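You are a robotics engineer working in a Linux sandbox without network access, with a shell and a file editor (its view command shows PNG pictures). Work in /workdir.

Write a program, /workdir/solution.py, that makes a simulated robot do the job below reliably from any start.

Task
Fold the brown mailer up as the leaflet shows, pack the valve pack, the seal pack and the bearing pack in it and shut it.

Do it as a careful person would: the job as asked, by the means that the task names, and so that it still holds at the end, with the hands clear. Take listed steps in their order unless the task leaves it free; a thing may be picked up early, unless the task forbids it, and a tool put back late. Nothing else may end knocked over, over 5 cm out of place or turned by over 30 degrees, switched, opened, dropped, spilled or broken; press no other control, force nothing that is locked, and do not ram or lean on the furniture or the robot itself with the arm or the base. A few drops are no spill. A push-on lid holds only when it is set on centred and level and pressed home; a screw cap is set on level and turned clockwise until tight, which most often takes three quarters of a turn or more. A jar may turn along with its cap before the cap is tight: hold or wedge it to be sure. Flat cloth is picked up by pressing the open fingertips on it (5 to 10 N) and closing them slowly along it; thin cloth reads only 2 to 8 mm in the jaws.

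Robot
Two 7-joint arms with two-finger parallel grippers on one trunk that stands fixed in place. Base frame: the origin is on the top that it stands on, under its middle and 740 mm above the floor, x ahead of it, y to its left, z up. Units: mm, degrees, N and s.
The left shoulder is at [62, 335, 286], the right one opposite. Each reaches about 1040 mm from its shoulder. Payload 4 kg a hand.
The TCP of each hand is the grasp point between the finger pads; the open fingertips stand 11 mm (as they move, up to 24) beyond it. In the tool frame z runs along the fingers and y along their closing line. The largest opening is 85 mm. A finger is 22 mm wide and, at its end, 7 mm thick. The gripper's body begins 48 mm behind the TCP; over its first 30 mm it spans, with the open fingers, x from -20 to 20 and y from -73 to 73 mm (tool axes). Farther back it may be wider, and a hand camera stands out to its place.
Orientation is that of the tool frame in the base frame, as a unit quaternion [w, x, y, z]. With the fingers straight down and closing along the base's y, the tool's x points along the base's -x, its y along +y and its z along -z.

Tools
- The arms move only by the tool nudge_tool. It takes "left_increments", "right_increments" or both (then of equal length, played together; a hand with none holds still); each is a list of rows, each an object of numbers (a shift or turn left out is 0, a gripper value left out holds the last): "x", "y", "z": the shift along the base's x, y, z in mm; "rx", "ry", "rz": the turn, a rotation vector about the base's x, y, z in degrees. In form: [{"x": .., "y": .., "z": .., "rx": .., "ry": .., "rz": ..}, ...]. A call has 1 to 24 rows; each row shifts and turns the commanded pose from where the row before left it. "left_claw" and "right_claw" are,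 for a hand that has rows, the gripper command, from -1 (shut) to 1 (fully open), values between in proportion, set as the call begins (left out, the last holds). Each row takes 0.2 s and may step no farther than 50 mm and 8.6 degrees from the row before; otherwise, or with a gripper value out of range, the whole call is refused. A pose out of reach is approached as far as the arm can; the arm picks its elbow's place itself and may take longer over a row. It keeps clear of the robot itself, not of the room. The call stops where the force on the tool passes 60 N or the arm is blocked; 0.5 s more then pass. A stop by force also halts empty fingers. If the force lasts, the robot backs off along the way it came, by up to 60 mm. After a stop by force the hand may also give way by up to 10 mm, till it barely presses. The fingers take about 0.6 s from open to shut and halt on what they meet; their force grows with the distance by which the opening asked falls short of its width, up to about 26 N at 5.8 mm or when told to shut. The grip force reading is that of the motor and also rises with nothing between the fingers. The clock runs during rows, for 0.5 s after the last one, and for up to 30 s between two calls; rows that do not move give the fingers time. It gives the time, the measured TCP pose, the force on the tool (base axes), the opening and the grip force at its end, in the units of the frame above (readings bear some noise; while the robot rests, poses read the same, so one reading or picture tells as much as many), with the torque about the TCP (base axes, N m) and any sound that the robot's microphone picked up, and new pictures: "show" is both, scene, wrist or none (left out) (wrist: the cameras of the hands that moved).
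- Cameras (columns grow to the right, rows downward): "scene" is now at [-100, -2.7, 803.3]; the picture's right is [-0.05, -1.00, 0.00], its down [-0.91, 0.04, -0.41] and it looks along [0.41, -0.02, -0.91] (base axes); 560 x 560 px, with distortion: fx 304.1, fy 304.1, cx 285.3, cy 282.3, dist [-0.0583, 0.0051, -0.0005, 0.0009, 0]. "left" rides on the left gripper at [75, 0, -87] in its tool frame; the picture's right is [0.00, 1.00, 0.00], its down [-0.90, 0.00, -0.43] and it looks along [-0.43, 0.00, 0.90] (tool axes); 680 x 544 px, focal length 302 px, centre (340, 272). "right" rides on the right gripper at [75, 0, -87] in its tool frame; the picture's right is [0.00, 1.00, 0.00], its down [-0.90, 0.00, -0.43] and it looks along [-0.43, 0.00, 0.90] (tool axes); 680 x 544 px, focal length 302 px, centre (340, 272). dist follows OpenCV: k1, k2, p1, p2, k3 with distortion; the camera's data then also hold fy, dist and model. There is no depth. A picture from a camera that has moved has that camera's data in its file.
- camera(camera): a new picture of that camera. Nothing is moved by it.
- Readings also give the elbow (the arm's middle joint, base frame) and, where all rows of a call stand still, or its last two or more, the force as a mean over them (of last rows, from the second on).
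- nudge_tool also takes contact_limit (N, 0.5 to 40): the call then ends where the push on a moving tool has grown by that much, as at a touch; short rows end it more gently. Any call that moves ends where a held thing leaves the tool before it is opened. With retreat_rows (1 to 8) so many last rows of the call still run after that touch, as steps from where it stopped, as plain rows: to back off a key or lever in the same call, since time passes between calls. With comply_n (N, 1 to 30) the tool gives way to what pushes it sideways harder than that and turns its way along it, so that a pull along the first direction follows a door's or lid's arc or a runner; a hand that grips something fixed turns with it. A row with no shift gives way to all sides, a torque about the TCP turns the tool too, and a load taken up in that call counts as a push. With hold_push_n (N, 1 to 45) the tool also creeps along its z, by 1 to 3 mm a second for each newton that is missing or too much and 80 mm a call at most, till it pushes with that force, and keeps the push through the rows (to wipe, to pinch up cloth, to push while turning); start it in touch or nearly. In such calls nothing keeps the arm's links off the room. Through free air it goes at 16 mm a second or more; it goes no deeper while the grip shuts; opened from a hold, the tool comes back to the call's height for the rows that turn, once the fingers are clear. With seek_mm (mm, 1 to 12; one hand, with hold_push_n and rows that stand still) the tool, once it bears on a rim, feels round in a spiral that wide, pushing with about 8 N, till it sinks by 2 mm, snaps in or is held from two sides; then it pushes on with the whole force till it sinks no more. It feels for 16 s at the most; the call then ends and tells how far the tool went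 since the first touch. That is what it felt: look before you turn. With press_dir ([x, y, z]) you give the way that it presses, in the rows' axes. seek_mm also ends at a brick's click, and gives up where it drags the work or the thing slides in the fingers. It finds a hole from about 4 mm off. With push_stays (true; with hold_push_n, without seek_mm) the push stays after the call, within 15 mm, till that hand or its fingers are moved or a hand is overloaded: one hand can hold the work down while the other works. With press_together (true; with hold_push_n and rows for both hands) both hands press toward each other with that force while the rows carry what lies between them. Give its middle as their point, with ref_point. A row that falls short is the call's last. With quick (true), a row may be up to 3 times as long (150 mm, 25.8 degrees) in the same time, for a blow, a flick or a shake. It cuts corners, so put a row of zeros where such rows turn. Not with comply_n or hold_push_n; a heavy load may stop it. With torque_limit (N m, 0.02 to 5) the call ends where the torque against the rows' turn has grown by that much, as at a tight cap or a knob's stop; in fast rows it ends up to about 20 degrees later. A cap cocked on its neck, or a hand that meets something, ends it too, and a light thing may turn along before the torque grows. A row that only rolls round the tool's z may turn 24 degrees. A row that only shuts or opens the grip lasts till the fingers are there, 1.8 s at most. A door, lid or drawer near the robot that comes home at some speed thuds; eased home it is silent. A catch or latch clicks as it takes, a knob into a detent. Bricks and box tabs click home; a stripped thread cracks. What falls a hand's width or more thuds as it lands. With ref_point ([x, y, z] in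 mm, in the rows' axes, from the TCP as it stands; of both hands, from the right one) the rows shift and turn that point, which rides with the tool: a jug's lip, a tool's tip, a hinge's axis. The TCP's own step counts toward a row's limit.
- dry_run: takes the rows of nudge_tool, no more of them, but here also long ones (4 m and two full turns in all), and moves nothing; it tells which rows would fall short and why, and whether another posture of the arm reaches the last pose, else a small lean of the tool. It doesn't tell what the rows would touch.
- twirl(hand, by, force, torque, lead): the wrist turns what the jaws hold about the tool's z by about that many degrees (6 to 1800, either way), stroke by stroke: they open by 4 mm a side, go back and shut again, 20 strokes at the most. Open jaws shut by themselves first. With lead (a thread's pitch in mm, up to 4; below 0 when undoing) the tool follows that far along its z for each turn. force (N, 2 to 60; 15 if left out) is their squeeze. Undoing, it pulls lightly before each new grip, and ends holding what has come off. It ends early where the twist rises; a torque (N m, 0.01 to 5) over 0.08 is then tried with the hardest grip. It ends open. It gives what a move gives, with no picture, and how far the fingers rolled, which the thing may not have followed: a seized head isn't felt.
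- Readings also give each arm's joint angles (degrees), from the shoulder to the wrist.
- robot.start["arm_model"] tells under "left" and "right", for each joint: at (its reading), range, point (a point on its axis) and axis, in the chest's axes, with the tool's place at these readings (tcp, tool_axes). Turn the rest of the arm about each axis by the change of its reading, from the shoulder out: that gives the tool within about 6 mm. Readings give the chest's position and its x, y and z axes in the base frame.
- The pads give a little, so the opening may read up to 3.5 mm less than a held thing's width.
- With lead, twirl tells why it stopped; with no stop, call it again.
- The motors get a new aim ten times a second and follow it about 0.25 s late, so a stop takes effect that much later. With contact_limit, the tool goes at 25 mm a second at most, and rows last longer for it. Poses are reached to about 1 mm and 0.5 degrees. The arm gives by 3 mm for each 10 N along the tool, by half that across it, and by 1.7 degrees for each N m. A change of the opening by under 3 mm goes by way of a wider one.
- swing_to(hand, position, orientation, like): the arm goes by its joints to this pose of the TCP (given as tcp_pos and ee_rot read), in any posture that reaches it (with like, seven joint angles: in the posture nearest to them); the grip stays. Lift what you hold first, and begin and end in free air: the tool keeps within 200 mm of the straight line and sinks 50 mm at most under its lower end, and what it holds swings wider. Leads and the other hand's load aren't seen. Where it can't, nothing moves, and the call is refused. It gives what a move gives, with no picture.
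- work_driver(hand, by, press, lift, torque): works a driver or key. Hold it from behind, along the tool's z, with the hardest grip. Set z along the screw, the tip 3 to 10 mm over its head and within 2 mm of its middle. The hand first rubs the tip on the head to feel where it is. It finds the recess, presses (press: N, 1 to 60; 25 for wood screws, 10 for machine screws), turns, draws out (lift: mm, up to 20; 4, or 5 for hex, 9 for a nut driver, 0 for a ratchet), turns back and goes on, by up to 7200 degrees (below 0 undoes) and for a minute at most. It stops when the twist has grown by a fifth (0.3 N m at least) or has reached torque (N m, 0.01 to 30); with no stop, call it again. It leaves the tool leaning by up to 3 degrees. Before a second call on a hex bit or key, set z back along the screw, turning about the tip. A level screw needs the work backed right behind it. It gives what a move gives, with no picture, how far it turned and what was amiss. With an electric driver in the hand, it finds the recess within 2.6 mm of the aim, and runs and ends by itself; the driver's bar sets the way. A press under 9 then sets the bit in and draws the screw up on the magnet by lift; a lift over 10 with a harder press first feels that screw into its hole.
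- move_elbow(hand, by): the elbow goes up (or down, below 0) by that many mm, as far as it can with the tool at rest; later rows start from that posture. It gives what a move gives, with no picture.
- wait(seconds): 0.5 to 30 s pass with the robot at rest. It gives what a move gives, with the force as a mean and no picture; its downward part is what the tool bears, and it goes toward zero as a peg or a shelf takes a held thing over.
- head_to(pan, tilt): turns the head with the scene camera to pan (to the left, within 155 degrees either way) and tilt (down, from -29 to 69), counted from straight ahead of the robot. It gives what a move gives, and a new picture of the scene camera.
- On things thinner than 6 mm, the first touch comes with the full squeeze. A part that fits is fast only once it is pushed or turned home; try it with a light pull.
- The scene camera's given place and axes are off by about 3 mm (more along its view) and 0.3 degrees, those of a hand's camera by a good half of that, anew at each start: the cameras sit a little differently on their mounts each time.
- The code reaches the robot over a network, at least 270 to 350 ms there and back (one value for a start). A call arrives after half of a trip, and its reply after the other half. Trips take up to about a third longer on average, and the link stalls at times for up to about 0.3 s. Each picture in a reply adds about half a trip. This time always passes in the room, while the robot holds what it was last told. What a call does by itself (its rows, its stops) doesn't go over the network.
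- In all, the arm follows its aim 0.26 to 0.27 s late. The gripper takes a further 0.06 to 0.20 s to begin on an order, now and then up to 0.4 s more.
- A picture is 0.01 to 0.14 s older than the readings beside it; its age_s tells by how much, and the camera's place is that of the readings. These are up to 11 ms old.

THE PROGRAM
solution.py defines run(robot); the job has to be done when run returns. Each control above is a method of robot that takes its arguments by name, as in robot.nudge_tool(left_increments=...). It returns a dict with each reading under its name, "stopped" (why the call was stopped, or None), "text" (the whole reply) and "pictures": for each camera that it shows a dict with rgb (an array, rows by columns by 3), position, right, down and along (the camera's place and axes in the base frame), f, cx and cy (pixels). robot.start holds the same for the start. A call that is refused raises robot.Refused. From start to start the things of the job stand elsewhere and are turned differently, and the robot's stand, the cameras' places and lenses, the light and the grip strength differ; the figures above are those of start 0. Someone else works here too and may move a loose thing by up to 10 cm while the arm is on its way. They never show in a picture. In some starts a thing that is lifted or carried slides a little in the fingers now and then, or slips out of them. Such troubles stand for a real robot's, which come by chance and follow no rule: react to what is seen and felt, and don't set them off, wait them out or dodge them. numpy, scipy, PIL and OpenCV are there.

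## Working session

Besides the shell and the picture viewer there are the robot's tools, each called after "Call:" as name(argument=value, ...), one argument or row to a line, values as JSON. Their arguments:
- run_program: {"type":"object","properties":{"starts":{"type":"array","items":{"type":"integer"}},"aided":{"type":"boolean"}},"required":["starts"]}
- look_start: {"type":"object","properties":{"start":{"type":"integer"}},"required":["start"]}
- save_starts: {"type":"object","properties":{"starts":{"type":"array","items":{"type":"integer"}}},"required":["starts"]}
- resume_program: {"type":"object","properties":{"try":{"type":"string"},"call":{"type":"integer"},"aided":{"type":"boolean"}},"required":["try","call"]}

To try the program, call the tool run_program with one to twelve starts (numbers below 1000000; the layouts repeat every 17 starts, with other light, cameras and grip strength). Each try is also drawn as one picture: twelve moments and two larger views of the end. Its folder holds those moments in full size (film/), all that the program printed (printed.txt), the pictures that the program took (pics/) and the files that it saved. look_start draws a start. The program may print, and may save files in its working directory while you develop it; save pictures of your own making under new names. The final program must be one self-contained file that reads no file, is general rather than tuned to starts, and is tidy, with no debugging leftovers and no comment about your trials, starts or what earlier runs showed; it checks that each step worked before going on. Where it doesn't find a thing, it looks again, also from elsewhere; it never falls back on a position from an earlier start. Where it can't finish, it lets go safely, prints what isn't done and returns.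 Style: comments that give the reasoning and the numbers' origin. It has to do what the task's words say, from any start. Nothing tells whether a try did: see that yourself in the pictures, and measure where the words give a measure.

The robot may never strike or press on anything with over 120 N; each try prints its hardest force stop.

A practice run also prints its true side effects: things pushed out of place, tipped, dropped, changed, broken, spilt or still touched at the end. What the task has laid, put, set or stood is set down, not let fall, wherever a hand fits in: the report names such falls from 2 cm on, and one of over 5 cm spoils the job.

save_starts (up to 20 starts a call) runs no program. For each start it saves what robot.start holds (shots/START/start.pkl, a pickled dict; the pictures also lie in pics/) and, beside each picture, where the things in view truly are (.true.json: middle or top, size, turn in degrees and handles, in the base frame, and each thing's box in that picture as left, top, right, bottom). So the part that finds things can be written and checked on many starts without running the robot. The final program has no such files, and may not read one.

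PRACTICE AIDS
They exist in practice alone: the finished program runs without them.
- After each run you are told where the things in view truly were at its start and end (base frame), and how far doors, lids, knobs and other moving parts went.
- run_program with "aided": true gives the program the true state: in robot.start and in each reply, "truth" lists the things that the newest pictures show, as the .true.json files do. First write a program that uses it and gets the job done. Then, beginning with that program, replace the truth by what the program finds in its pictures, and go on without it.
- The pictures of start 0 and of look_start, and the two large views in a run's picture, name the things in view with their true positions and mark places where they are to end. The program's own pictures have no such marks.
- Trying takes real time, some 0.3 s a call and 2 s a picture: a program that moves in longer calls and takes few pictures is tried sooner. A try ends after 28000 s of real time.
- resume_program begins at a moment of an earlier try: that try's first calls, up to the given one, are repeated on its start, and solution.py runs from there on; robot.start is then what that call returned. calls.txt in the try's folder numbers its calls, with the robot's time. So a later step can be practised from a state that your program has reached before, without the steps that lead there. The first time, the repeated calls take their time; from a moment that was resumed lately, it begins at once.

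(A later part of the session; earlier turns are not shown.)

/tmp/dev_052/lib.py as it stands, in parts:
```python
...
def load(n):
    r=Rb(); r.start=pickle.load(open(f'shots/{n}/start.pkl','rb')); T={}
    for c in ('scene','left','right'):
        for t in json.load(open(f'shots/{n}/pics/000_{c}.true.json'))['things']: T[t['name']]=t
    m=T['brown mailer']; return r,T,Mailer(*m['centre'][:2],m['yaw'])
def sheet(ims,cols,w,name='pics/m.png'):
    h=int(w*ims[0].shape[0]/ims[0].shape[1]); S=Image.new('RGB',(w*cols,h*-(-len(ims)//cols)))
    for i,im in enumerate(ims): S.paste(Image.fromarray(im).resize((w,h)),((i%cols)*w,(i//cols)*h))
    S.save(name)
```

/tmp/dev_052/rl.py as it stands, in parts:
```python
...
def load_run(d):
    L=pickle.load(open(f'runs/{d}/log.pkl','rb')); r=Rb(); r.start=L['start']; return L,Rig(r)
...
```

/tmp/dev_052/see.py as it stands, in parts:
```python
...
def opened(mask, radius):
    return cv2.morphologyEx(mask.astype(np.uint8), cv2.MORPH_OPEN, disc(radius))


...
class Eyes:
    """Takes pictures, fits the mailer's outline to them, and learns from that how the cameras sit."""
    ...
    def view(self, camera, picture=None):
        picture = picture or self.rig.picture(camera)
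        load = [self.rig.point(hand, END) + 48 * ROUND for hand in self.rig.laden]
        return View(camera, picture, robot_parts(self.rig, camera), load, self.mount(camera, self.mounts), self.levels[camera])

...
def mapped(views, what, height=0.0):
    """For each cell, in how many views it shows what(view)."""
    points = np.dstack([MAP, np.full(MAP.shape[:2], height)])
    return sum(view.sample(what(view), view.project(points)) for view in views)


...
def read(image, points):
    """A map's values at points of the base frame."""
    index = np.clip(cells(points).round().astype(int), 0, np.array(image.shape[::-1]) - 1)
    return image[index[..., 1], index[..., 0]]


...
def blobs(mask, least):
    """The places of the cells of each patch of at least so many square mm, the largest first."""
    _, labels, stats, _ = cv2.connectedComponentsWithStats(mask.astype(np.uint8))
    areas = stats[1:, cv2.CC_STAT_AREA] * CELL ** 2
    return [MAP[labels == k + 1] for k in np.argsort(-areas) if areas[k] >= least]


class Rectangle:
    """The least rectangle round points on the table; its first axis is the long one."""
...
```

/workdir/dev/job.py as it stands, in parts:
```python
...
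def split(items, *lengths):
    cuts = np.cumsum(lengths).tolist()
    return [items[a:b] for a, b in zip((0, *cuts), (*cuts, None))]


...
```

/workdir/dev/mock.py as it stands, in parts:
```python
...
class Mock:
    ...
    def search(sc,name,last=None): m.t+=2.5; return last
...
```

View /workdir/runs/053_start49/film.png

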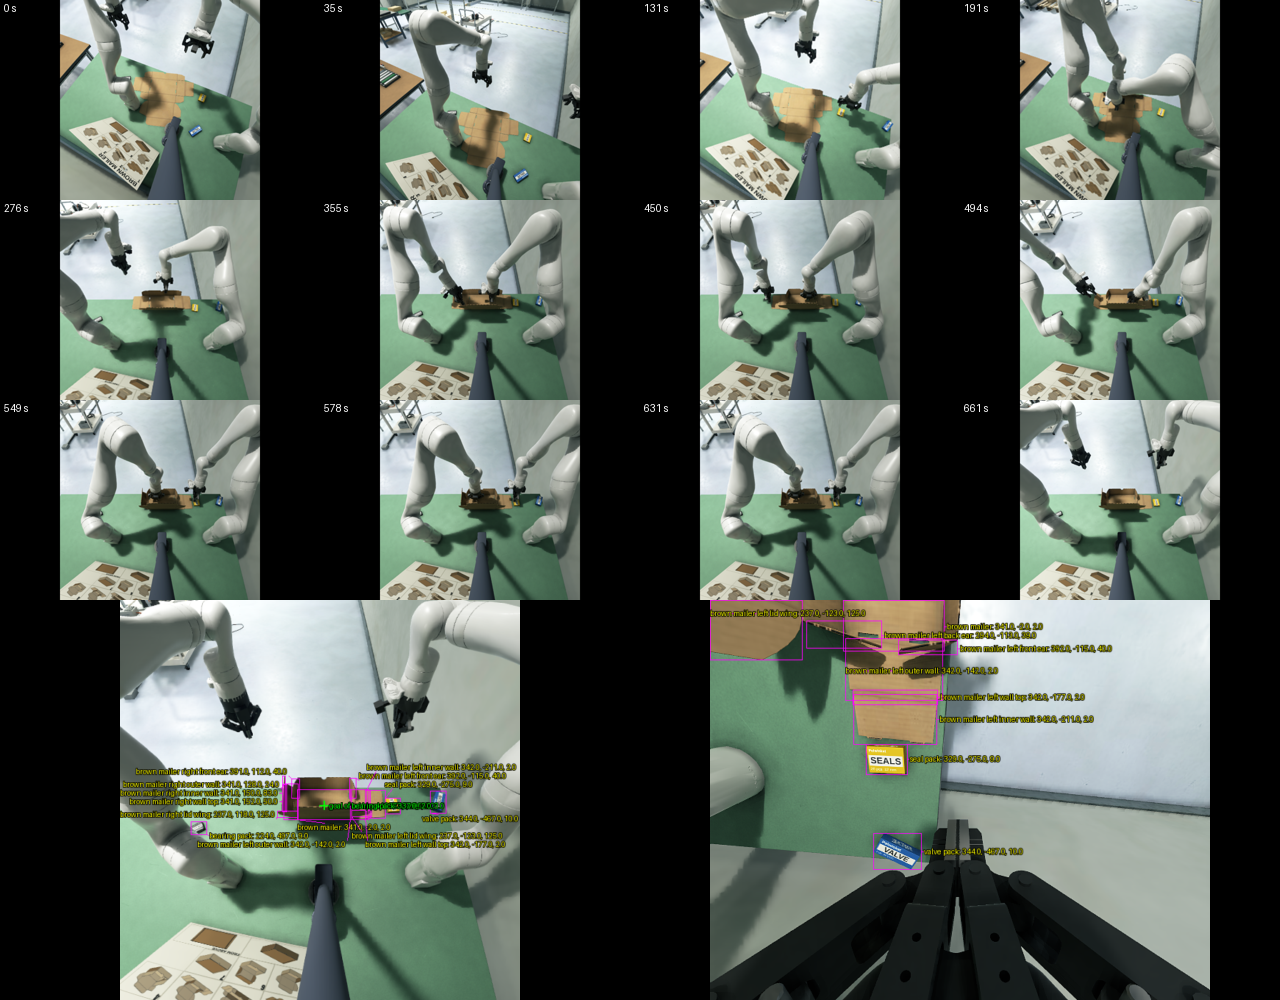

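```bash
cd /workdir; sed -n '1,75p' dev/see.py; sed -n '/^CELL/,/^def find_blank/p' dev/see.py; python3 - <<'E'
import pickle,glob,re,numpy as np
rows=[]
for f in glob.glob('/workdir/runs/0[45]*_start*/scene.pkl'):
    try: S=pickle.load(open(f,'rb'))
    except Exception: continue
    n=int(re.search(r'start(\d+)',f)[1]); t=S['table']; rows.append((n%17,n,tuple(t['middle'].round().astype(int)),tuple((2*t['half']).round().astype(int)),round(float(t['yaw']))))
last=None
for r in sorted(set(rows)):
    if r[:2]!=last: print(r[0],r[1],*map(int,r[2]),'|',*map(int,r[3]),r[4],end=' ;; ')
    last=r[:2]
E
```

```text
# ------------------------------------------------------------------ seeing

CAMERA_NAMES = ("scene", *HANDS)
ROUND = np.array([unit(p) for p in itertools.product((-1, 0, 1), repeat=3) if any(p)])


def disc(radius):
    return cv2.getStructuringElement(cv2.MORPH_ELLIPSE, (2 * radius + 1,) * 2)


def opened(mask, radius):
    return cv2.morphologyEx(mask.astype(np.uint8), cv2.MORPH_OPEN, disc(radius))


def grown(mask, radius):
    return cv2.dilate(mask.astype(np.uint8), disc(radius)) > 0


def robot_parts(rig, camera):
    """The robot as convex sets of points, a little too big, without the parts behind this camera."""
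    links = [((-50, 0, 0), (15, 0, 90), 62), ((0, 0, 100), (-160, 0, 750), 33)]
    parts = []
    for hand in HANDS:
        joints = rig.joint_places(hand)
        chain = [joints[0] * (1, 1, 0), *joints[1:]]
        links += list(zip(chain, chain[1:], (62, 72, 68, 66, 56, 54)))[:4 if hand == camera else 6]
        corners = hand_corners(rig.pose(hand), float(round(rig.width(hand))), 2.5).reshape(-1, 8, 3)
        parts += [corners[0], *corners[7 if hand == camera else 1:]]
    return parts + [np.vstack([a + r * ROUND, b + r * ROUND]) for a, b, r in links]


class View:
    """A picture without lens distortion, and what its pixels show by their colour."""

    def __init__(self, camera, picture, parts, load, mount, level):
        self.camera, self.rgb = camera, picture["rgb"]
        self.focal = np.array([picture["f"], picture.get("fy", picture["f"])])
        self.centre = np.array([picture["cx"], picture["cy"]]) - 0.5
        self.given = np.array(picture["position"], float), np.column_stack([picture[k] for k in ("right", "down", "along")])
        self.remount(mount)
        if "dist" in picture:
            lens = np.vstack([np.column_stack([np.diag(self.focal), self.centre]), W])
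            self.rgb = cv2.undistort(self.rgb, lens, np.array(picture["dist"], float))
        red, green, blue = np.moveaxis(cv2.GaussianBlur(self.rgb.astype(np.float32), (0, 0), 0.8), -1, 0)
        # Shares of the whole light stay the same in the arms' shadows. In warmth the
        # card reads 0.15 to 0.28, by the camera's cast (level), and white 0.2 less.
        self.light = red + green + blue + 20
        self.warm, self.green, self.blue = ((3 * c + 20 - self.light) / self.light for c in (red, green, blue))
        self.yellow = (self.blue < -0.34) & (self.green > 0.11) & (red > green)
        self.table = (self.green > 0.075) & (green > red + 3) & (green > blue + 3) & ~self.yellow
        self.robot, self.load = self.covered(parts), load
        self.classify(level)

    def classify(self, level):
        # In deep shade the card is lit by the green table and loses warmth, and under 70 no colour can be told.
        self.level, self.tan = level, self.warm - level + np.interp(self.light, (130, 300), (0.16, 0.1))
        self.card = (self.tan > 0) & ~self.yellow
        # The table tints the robot a little, so only strong colours count as seen past it.
        past = (self.card | self.yellow | self.table & (self.green > 0.11) | (self.blue > 0.25)) & (self.light > 150)
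        self.hidden = grown(opened(self.robot & ~past, 1), 3) | (self.light < 70) & ~self.card

    def remount(self, mount):
        """Correct the camera's given place by a shift (mm) and a turn (degrees) in its own axes."""
        place, axes = self.given
        self.place, self.axes = place + axes @ mount[:3], axes @ Rotation.from_rotvec(mount[3:], degrees=True).as_matrix()

    def local(self, points):
        return (points - self.place) @ self.axes

    def project(self, points):
        local = self.local(points)
        return local[..., :2] / np.maximum(local[..., 2:], 8) * self.focal + self.centre

    def drawn(self, polygons):
CELL = 4.0
MAP_FROM = np.array([-900.0, -1300.0])
MAP = MAP_FROM + CELL * np.moveaxis(np.mgrid[:550, :650], 0, -1)


def mapped(views, what, height=0.0):
    """For each cell, in how many views it shows what(view)."""
    points = np.dstack([MAP, np.full(MAP.shape[:2], height)])
    return sum(view.sample(what(view), view.project(points)) for view in views)


def cells(points):
    """Points of the base frame as (column, row) of the maps."""
    return ((np.asarray(points)[..., :2] - MAP_FROM) / CELL)[..., ::-1]


def read(image, points):
    """A map's values at points of the base frame."""
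    index = np.clip(cells(points).round().astype(int), 0, np.array(image.shape[::-1]) - 1)
    return image[index[..., 1], index[..., 0]]


def painted(polygons):
    mask = np.zeros(MAP.shape[:2], np.uint8)
    for polygon in polygons:
        cv2.fillPoly(mask, [(cells(polygon) * 8).round().astype(np.int32)], 1, shift=3)
    return mask


def blobs(mask, least):
    """The places of the cells of each patch of at least so many square mm, the largest first."""
    _, labels, stats, _ = cv2.connectedComponentsWithStats(mask.astype(np.uint8))
    areas = stats[1:, cv2.CC_STAT_AREA] * CELL ** 2
    return [MAP[labels == k + 1] for k in np.argsort(-areas) if areas[k] >= least]


class Rectangle:
    """The least rectangle round points on the table; its first axis is the long one."""

    def __init__(self, points):
        middle, size, angle = cv2.minAreaRect(np.asarray(points, np.float32))
        self.middle, self.half = np.array(middle), np.sort(size)[::-1] / 2
        self.yaw = angle + 90 * (size[1] > size[0])
        self.axes = turn(W, self.yaw)[:2, :2]

    def local(self, points):
        return (np.asarray(points)[..., :2] - self.middle) @ self.axes

    def inside(self, points):
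        """How far inside the points lie."""
        return (self.half - abs(self.local(points))).min(-1)


def find_blank(views, table):
0 0 18 -28 | 1472 802 91 ;; 0 17 22 -3 | 1419 799 90 ;; 0 34 14 -160 | 1744 828 90 ;; 1 1 68 27 | 1463 812 90 ;; 1 18 76 50 | 1420 800 90 ;; 2 2 15 -102 | 1431 822 90 ;; 2 19 25 -102 | 1416 803 90 ;; 2 36 19 -106 | 1419 811 90 ;; 3 3 24 311 | 1437 804 90 ;; 3 20 22 300 | 1412 797 90 ;; 4 4 -27 49 | 1433 824 89 ;; 4 21 -24 50 | 1404 792 90 ;; 4 38 -34 49 | 1419 804 90 ;; 5 5 412 223 | 1413 802 45 ;; 5 22 410 230 | 1419 795 45 ;; 5 39 418 233 | 1429 799 44 ;; 6 6 330 -150 | 1412 804 90 ;; 6 23 331 -154 | 1423 816 90 ;; 7 7 21 98 | 1419 799 91 ;; 7 24 16 98 | 1444 811 91 ;; 7 41 22 100 | 1432 812 90 ;; 8 8 20 0 | 1424 816 90 ;; 8 25 22 0 | 1424 804 90 ;; 8 42 20 -8 | 1440 816 90 ;; 9 9 -30 -84 | 1496 812 90 ;; 10 10 322 -150 | 1404 796 90 ;; 10 44 322 -154 | 1412 796 90 ;; 11 11 -30 -250 | 1404 796 90 ;; 11 45 -26 -250 | 1396 788 90 ;; 12 12 26 -102 | 1428 812 90 ;; 12 46 20 -98 | 1427 809 91 ;; 13 13 408 223 | 1409 800 44 ;; 13 47 429 209 | 1406 854 45 ;; 14 14 20 -121 | 1470 813 90 ;; 14 48 26 -110 | 1444 812 90 ;; 15 15 21 199 | 1405 791 90 ;; 15 49 -103 123 | 1634 1156 85 ;; 16 16 21 -300 | 1403 790 90 ;; 
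```

```bash
cd /workdir; sed -n '/^def find_table/,/^class Room/p' dev/see.py; cat dev/rl.py; ls shots | tr '\n' ' '
```

```text
def find_table(views):
    green = blobs(opened(mapped(views, lambda view: view.table & ~view.robot) > 0.5, 4), 15000)
    return Rectangle(np.vstack(green)) if green else None


class Room:
exec(open('/workdir/dev/lib2.py').read())
def load_run(d):
    L=pickle.load(open(f'runs/{d}/log.pkl','rb')); r=Rb(); r.start=L['start']; return L,Rig(r)
def texts(L,*calls):
    for c,n,k,x in L['replies']:
        if c in calls: print(c,n,{a:(len(b) if isinstance(b,list) else b) for a,b in k.items()},x['stopped'],'\n',x['text'][:420])
def views_of(d,L,rig,call):
    """the three views of the look that began after this call"""
    lk=[l for l in L['looks'] if l['call']==call][0]; eyes=Eyes(rig); eyes.mounts,eyes.doubt,eyes.levels=lk['mounts'],lk['doubt'],dict(lk['levels'])
    files={}
    for f in sorted(glob.glob(f'runs/{d}/pics/*.json')):
        if not f.endswith('true.json'): j=json.load(open(f)); files.setdefault((tuple(np.round(j['position'],1)),j.get('age_s')),[]).append(f[:-5]+'.png')
    views=[]
    for c,n,k,x in L['replies']:
        if call<c<=call+3:
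            if n=='head_to': rig.reply=x
            for cam,p in x['pictures'].items():
                f=files[tuple(np.round(p['position'],1)),p.get('age_s')]; f=min(f,key=lambda q: abs(int(os.path.basename(q).split('_')[0])-c-8))
                views.append(eyes.view(cam,p|{'rgb':np.array(Image.open(f).convert('RGB'))}))
    return lk,eyes,views
def overlay(views,boxes,name='pics/m.png',w=620,mask=False):
    ims=[]
    for v in views:
        im=v.rgb.copy()
        if mask:
            bad=(v.silhouette(boxes[0])>0)&~v.hidden&~v.card; im[bad]=(255,0,255); im[v.hidden]//=2
        for b,col in zip(boxes,((255,255,0),(0,255,255))):
            for f in b.faces()[::2]: cv2.polylines(im,[np.clip(v.project(f),-5000,5000).round().astype(np.int32)],True,col)
        ims.append(cv2.resize(im,(680,544)) if v.camera!='scene' else cv2.resize(im[120:440,80:480],(680,544)))
    sheet(ims,3,w,name)
def load_snap(d,call):
    L,rig=load_run(d); s=L['snaps'][call]; S=pickle.load(open(f'runs/{d}/scene.pkl','rb')); sc=Scene(rig); vars(rig).update(s['rig']); rig.reply=s['reply']
    sc.room=Room.__new__(Room); vars(sc.room).update(S['room']); sc.room.table=Rectangle.__new__(Rectangle); vars(sc.room.table).update(S['table']); rig.obstacles.append(sc.room.gap)
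    sc.box=Mailer(*s['box']); sc.doubts=s['doubts']; sc.packs={n:Pack(*p) for n,p in s['packs'].items()}
    return L,rig,sc,Chooser(rig,sc.room)
0 1 10 11 12 13 14 15 16 2 3 4 5 6 7 8 9 
```

```bash
cd /workdir; cat dev/lib2.py | head -20; cat > dev/q27.py <<'E'
# panoramas of all runs -> table rectangles
exec(open('/workdir/dev/rl.py').read())
import re
def pano(d):
    L,rig=load_run(d); eyes=Eyes(rig); files={}
    for f in sorted(glob.glob(f'runs/{d}/pics/0[0-2]*scene.json')):
        j=json.load(open(f)); files.setdefault(tuple(np.round(j['along'],2)),f[:-5]+'.png')
    views=[]
    for c,n,k,x in L['replies']:
        if n=='head_to' and len(views)<5:
            rig.reply=x; p=x['pictures']['scene']; views.append(eyes.view('scene',p|{'rgb':np.array(Image.open(files[tuple(np.round(p['along'],2))]).convert('RGB'))}))
    return views
if __name__=='__main__':
    ims=[]
    for d in sys.argv[1:]:
        vs=pano(d); n=mapped(vs,lambda v:~v.robot); g=mapped(vs,lambda v:(v.green*~v.robot).astype(np.float32))/np.maximum(n,0.5)
        rgb=np.dstack([mapped(vs,lambda v:(v.rgb[...,k]*~v.robot).astype(np.float32))/np.maximum(n,0.5) for k in range(3)]).clip(0,255).astype(np.uint8)
        ims+=[rgb,cv2.applyColorMap((g*800).clip(0,255).astype(np.uint8),cv2.COLORMAP_JET)[...,::-1].copy()]
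        print(d,np.histogram(g[g>0.05],np.arange(0.05,0.4,0.025))[0]//100)
    sheet(ims,4,380,'pics/m.png')
E
python3 dev/q27.py 053_start49 053_start34 053_start47 053_start45
```

```text
import os; os.environ['PARTS']=os.environ.get('PARTS','core rig see scene plans place')
exec(open('/workdir/dev/lib.py').read())
def scene_data(n):
    f=glob.glob(f'data/scene{n}.pkl')
    return pickle.load(open(f[0],'rb'))
def load_scene(n,rig=None):
    d=scene_data(n); r,T,M=load(n); r.start|=d['reply']; rig=rig or Rig(r); sc=Scene(rig)
    sc.room=Room.__new__(Room); vars(sc.room).update(d['room']); sc.room.table=Rectangle.__new__(Rectangle); vars(sc.room.table).update(d['table'])
    sc.box=Mailer(*d['box']); sc.packs={k:Pack(*p) for k,p in d['packs'].items()}; rig.obstacles.append(sc.room.gap)
    return sc
def reh():
    return [(Mailer(0,0,0,f),Step([Plan(*p) for p in s[0]],[Plan(*p) for p in s[1]],g)) for f,s,g in pickle.load(open('data/reh.pkl','rb'))]
def picture(sc,boxes=(),name=None):
    im=np.full(MAP.shape[:2]+(3,),255,np.uint8); im[sc.room.table.inside(MAP)>0]=(170,220,170); im[sc.room.gap(np.dstack([MAP,np.full(MAP.shape[:2],0)]))<0]=(90,90,255)
    im[sc.room.gap(np.dstack([MAP,np.full(MAP.shape[:2],300)]))<0]=(200,200,200)
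    for k,b in enumerate([sc.box,*boxes]):
        for f in b.faces()[::2]: cv2.polylines(im,[cells(f).round().astype(np.int32)],True,[(150,80,0),(255,0,0),(0,0,0),(255,0,255)][min(k,3)])
    for p in sc.packs.values(): im[painted([cv2.convexHull(p.corners()[:,:2].astype(np.float32))[:,0]])>0]=(255,150,0)
    for p in ((10,0),(60,333),(60,-333)): cv2.circle(im,tuple(cells(np.array(p)).astype(int).tolist()),12,(0,0,0),-1)
    return im[110:460,90:570][::-1,::-1].copy()
053_start49 [913  76  20  24 133 137  83  36   0   0   0   0   0]
053_start34 [602  39  24  94  95 125  64  31   0   0   1   0   0]
053_start47 [352  36  48  42  68  90 138  40   0   0   0   0   1]
053_start45 [ 19  18  89 111 142  74  18   0   0   0   1   1   0]
```

View /workdir/pics/m.png

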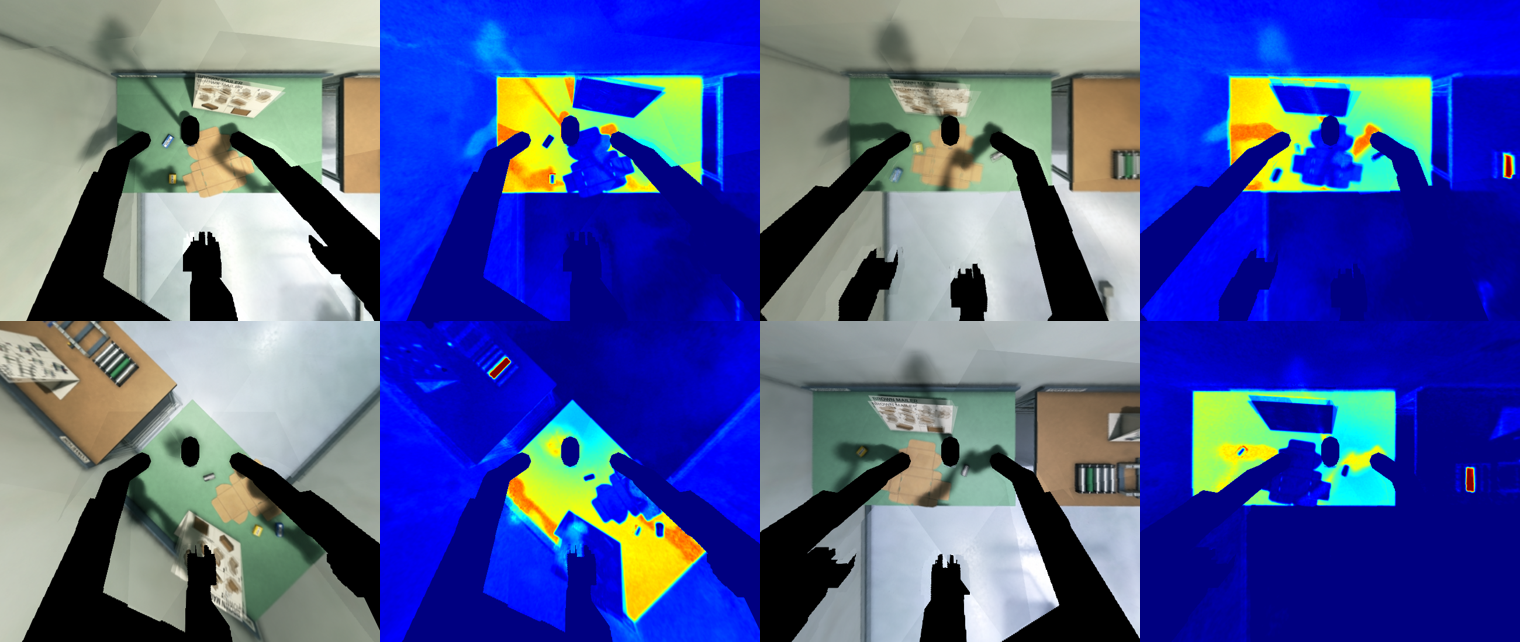

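```bash
cd /workdir; sed -n '/def sample/,/^CELL/p' dev/see.py | head -12; cat > /tmp/t.py <<'E'
src=open('/workdir/dev/q27.py').read().split("if __name__")[0]; exec(src)
done=set()
for d in sorted(glob.glob('runs/05[0-3]_start*'))+sorted(glob.glob('runs/04[89]_start*')):
    n=int(d.split('start')[1])
    if n in done: continue
    try: vs=pano(d[5:]); assert len(vs)==5
    except Exception as e: continue
    done.add(n)
    seen=mapped(vs,lambda v:~v.robot); g=mapped(vs,lambda v:(v.green*~v.robot).astype(np.float32))/np.maximum(seen,0.5); tb=mapped(vs,lambda v:v.table&~v.robot)>0.5
    own=np.median(g[tb&(g>0.11)]); out=[]
    for k in (0.55,0.62,0.7):
        r=Rectangle(np.vstack(blobs(opened(tb&(g>k*own),4),15000))); out.append(f"{r.middle.round()} {(2*r.half).round()} {r.yaw:.0f}")
    print(n,round(float(own),3),*out,sep=' | ')
E
python3 /tmp/t.py | sed 's/\. / /g; s/\.\]/]/g'
```

```text
    def sample(self, image, pixels, outside=0):
        pixels = pixels.astype(np.float32)
        return cv2.remap(image.astype(np.float32), pixels[..., 0], pixels[..., 1], cv2.INTER_LINEAR, borderValue=outside)

    def silhouette(self, box):
        return self.drawn([self.project(face) for face in box.faces()])

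    def agreement(self, box):
        """How much card, and how much else, shows inside the mailer's outline, in square mm."""
        inside = (self.silhouette(box) > 0) & ~self.hidden
        # Packs may show in the hand, and in the box once that stands.
        packs = self.load + [box.to_base(CORNERS * (92, 56, 11) + 14 * W)] * (box.rolled() == 2)
0 | 0.182 | [18  1] [1408  792] 91 | [18  0] [1400  789] 91 | [20  0] [1399  783] 91
1 | 0.19 | [68 50] [1404  792] 90 | [68 48] [1400  792] 90 | [70 50] [1396  788] 90
10 | 0.194 | [ 324 -150] [1396  792] 90 | [ 324 -150] [1388  792] 90 | [ 324 -150] [1388  792] 90
12 | 0.158 | [ 24 -99] [1418  802] 90 | [ 24 -98] [1418  800] 91 | [ 24 -98] [1411  800] 91
16 | 0.16 | [  20 -298] [1396  784] 90 | [  20 -296] [1392  784] 90 | [  20 -298] [1388  784] 90
3 | 0.158 | [ 20 308] [1432  800] 90 | [ 20 308] [1424  800] 90 | [ 20 306] [1412  800] 90
4 | 0.167 | [-28  52] [1424  808] 90 | [-26  54] [1420  804] 90 | [-26  52] [1416  796] 90
5 | 0.183 | [449 182] [1385  711] 46 | [446 186] [1380  709] 46 | [443 188] [1374  703] 46
6 | 0.174 | [ 330 -152] [1408  796] 90 | [ 330 -150] [1406  793] 90 | [ 330 -150] [1406  793] 90
9 | 0.178 | [-32 -50] [1412  808] 90 | [-34 -48] [1408  804] 90 | [-34 -48] [1408  804] 90
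11 | 0.187 | [ -32 -248] [1392  792] 90 | [ -36 -250] [1391  789] 89 | [ -32 -249] [1385  782] 90
13 | 0.175 | [411 221] [1386  786] 45 | [412 221] [1386  780] 44 | [411 221] [1380  779] 45
14 | 0.172 | [  19 -101] [1423  804] 90 | [ 18 -99] [1418  800] 90 | [ 19 -99] [1412  796] 90
15 | 0.16 | [ 20 198] [1396  784] 90 | [ 20 198] [1396  784] 90 | [ 20 200] [1392  784] 90
2 | 0.166 | [  18 -101] [1417  805] 91 | [  17 -102] [1419  794] 91 | [  19 -101] [1412  792] 91
7 | 0.166 | [ 20 101] [1408  795] 91 | [ 19 102] [1403  794] 90 | [ 20 102] [1403  791] 90
8 | 0.171 | [18  2] [1412  804] 90 | [20 -0] [1408  800] 90 | [22 -0] [1408  796] 90
34 | 0.177 | [18 -5] [1407  800] 90 | [18 -5] [1399  792] 90 | [18 -2] [1396  788] 90
36 | 0.173 | [  17 -107] [1401  798] 90 | [  19 -105] [1395  799] 89 | [  19 -105] [1389  793] 90
38 | 0.157 | [-30  50] [1404  796] 90 | [-32  50] [1404  792] 90 | [-30  48] [1399  792] 90
39 | 0.196 | [414 231] [1410  795] 45 | [415 230] [1406  791] 45 | [413 230] [1401  790] 45
41 | 0.159 | [ 18 100] [1416  804] 90 | [ 18 102] [1412  804] 90 | [ 18 100] [1408  804] 90
42 | 0.179 | [20  0] [1416  808] 90 | [18  0] [1416  804] 90 | [20  0] [1408  800] 90
44 | 0.184 | [ 324 -158] [1404  792] 90 | [ 324 -156] [1400  792] 90 | [ 326 -156] [1400  788] 90
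45 | 0.159 | [ -30 -248] [1392  780] 90 | [ -30 -248] [1384  780] 90 | [ -35 -249] [1383  780] 90
46 | 0.169 | [ 21 -98] [1411  799] 91 | [ 22 -97] [1409  796] 91 | [ 23 -98] [1403  795] 91
47 | 0.195 | [406 228] [1383  783] 45 | [404 227] [1379  784] 45 | [406 226] [1375  781] 45
48 | 0.172 | [  22 -104] [1418  800] 90 | [  24 -104] [1408  800] 90 | [  26 -106] [1404  796] 90
49 | 0.183 | [ 14 203] [1421  806] 90 | [ 16 203] [1413  803] 90 | [ 16 200] [1408  800] 90
```

```bash
cd /workdir; sed -i 's/for k in (0.55,0.62,0.7):/bg=np.percentile(g[(seen>0.5)\&(g<0.11)],70); out.append(f"{bg:.3f}")\n    for k in (0.33,0.4):/; s/g>k\*own/g>bg+k*(own-bg)/' /tmp/t.py; python3 /tmp/t.py | sed 's/\. / /g; s/\.\]/]/g' | awk -F'|' '{print $1,$3,$4,$5}'
```

```text
0   0.046   [ 18 -10] [1427  796] 91   [18  1] [1408  792] 91
1   0.050   [68 50] [1404  800] 90   [68 50] [1404  792] 90
10   0.043   [ 322 -150] [1396  796] 90   [ 324 -150] [1396  792] 90
12   0.034   [ 26 -99] [1425  809] 90   [ 24 -99] [1418  802] 90
16   0.017   [  21 -300] [1402  790] 90   [  22 -298] [1396  788] 90
3   0.032   [ 20 308] [1432  800] 90   [ 20 308] [1432  800] 90
4   0.030   [-28  52] [1432  808] 90   [-28  52] [1424  808] 90
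5   0.025   [414 223] [1398  796] 45   [415 222] [1393  793] 45
6   0.024   [ 330 -152] [1408  796] 90   [ 330 -152] [1408  796] 90
9   0.036   [-32 -50] [1420  808] 90   [-32 -50] [1412  808] 90
11   0.035   [ -32 -248] [1400  792] 90   [ -32 -250] [1396  792] 90
13   0.019   [413 222] [1396  791] 44   [411 221] [1391  791] 45
14   0.045   [  18 -107] [1436  804] 91   [  19 -101] [1423  804] 90
15   0.029   [ 22 198] [1396  788] 90   [ 20 198] [1396  784] 90
2   0.036   [  16 -101] [1425  809] 91   [  18 -101] [1417  805] 91
7   0.036   [ 20 102] [1412  796] 91   [ 20 102] [1412  795] 91
8   0.033   [18 -0] [1416  812] 90   [18  0] [1416  804] 90
34   0.047   [16 -8] [1416  800] 90   [18 -5] [1407  800] 90
36   0.040   [  18 -107] [1410  801] 90   [  17 -107] [1401  798] 90
38   0.024   [-33  50] [1415  799] 90   [-33  48] [1410  797] 90
39   0.036   [416 231] [1415  796] 45   [415 230] [1411  796] 45
41   0.031   [ 20 100] [1424  808] 90   [ 18 102] [1420  804] 90
42   0.042   [18 -2] [1420  812] 90   [18  0] [1416  812] 90
44   0.040   [ 324 -156] [1408  792] 90   [ 324 -156] [1408  792] 90
45   0.014   [ -28 -250] [1396  784] 90   [ -28 -248] [1392  784] 90
46   0.042   [ 22 -98] [1412  803] 91   [ 21 -98] [1411  799] 91
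47   0.042   [407 229] [1386  789] 45   [406 228] [1383  783] 45
48   0.033   [  24 -106] [1430  805] 90   [  22 -104] [1426  800] 90
49   0.054   [ 14 203] [1421  806] 90   [ 18 202] [1412  804] 90
```

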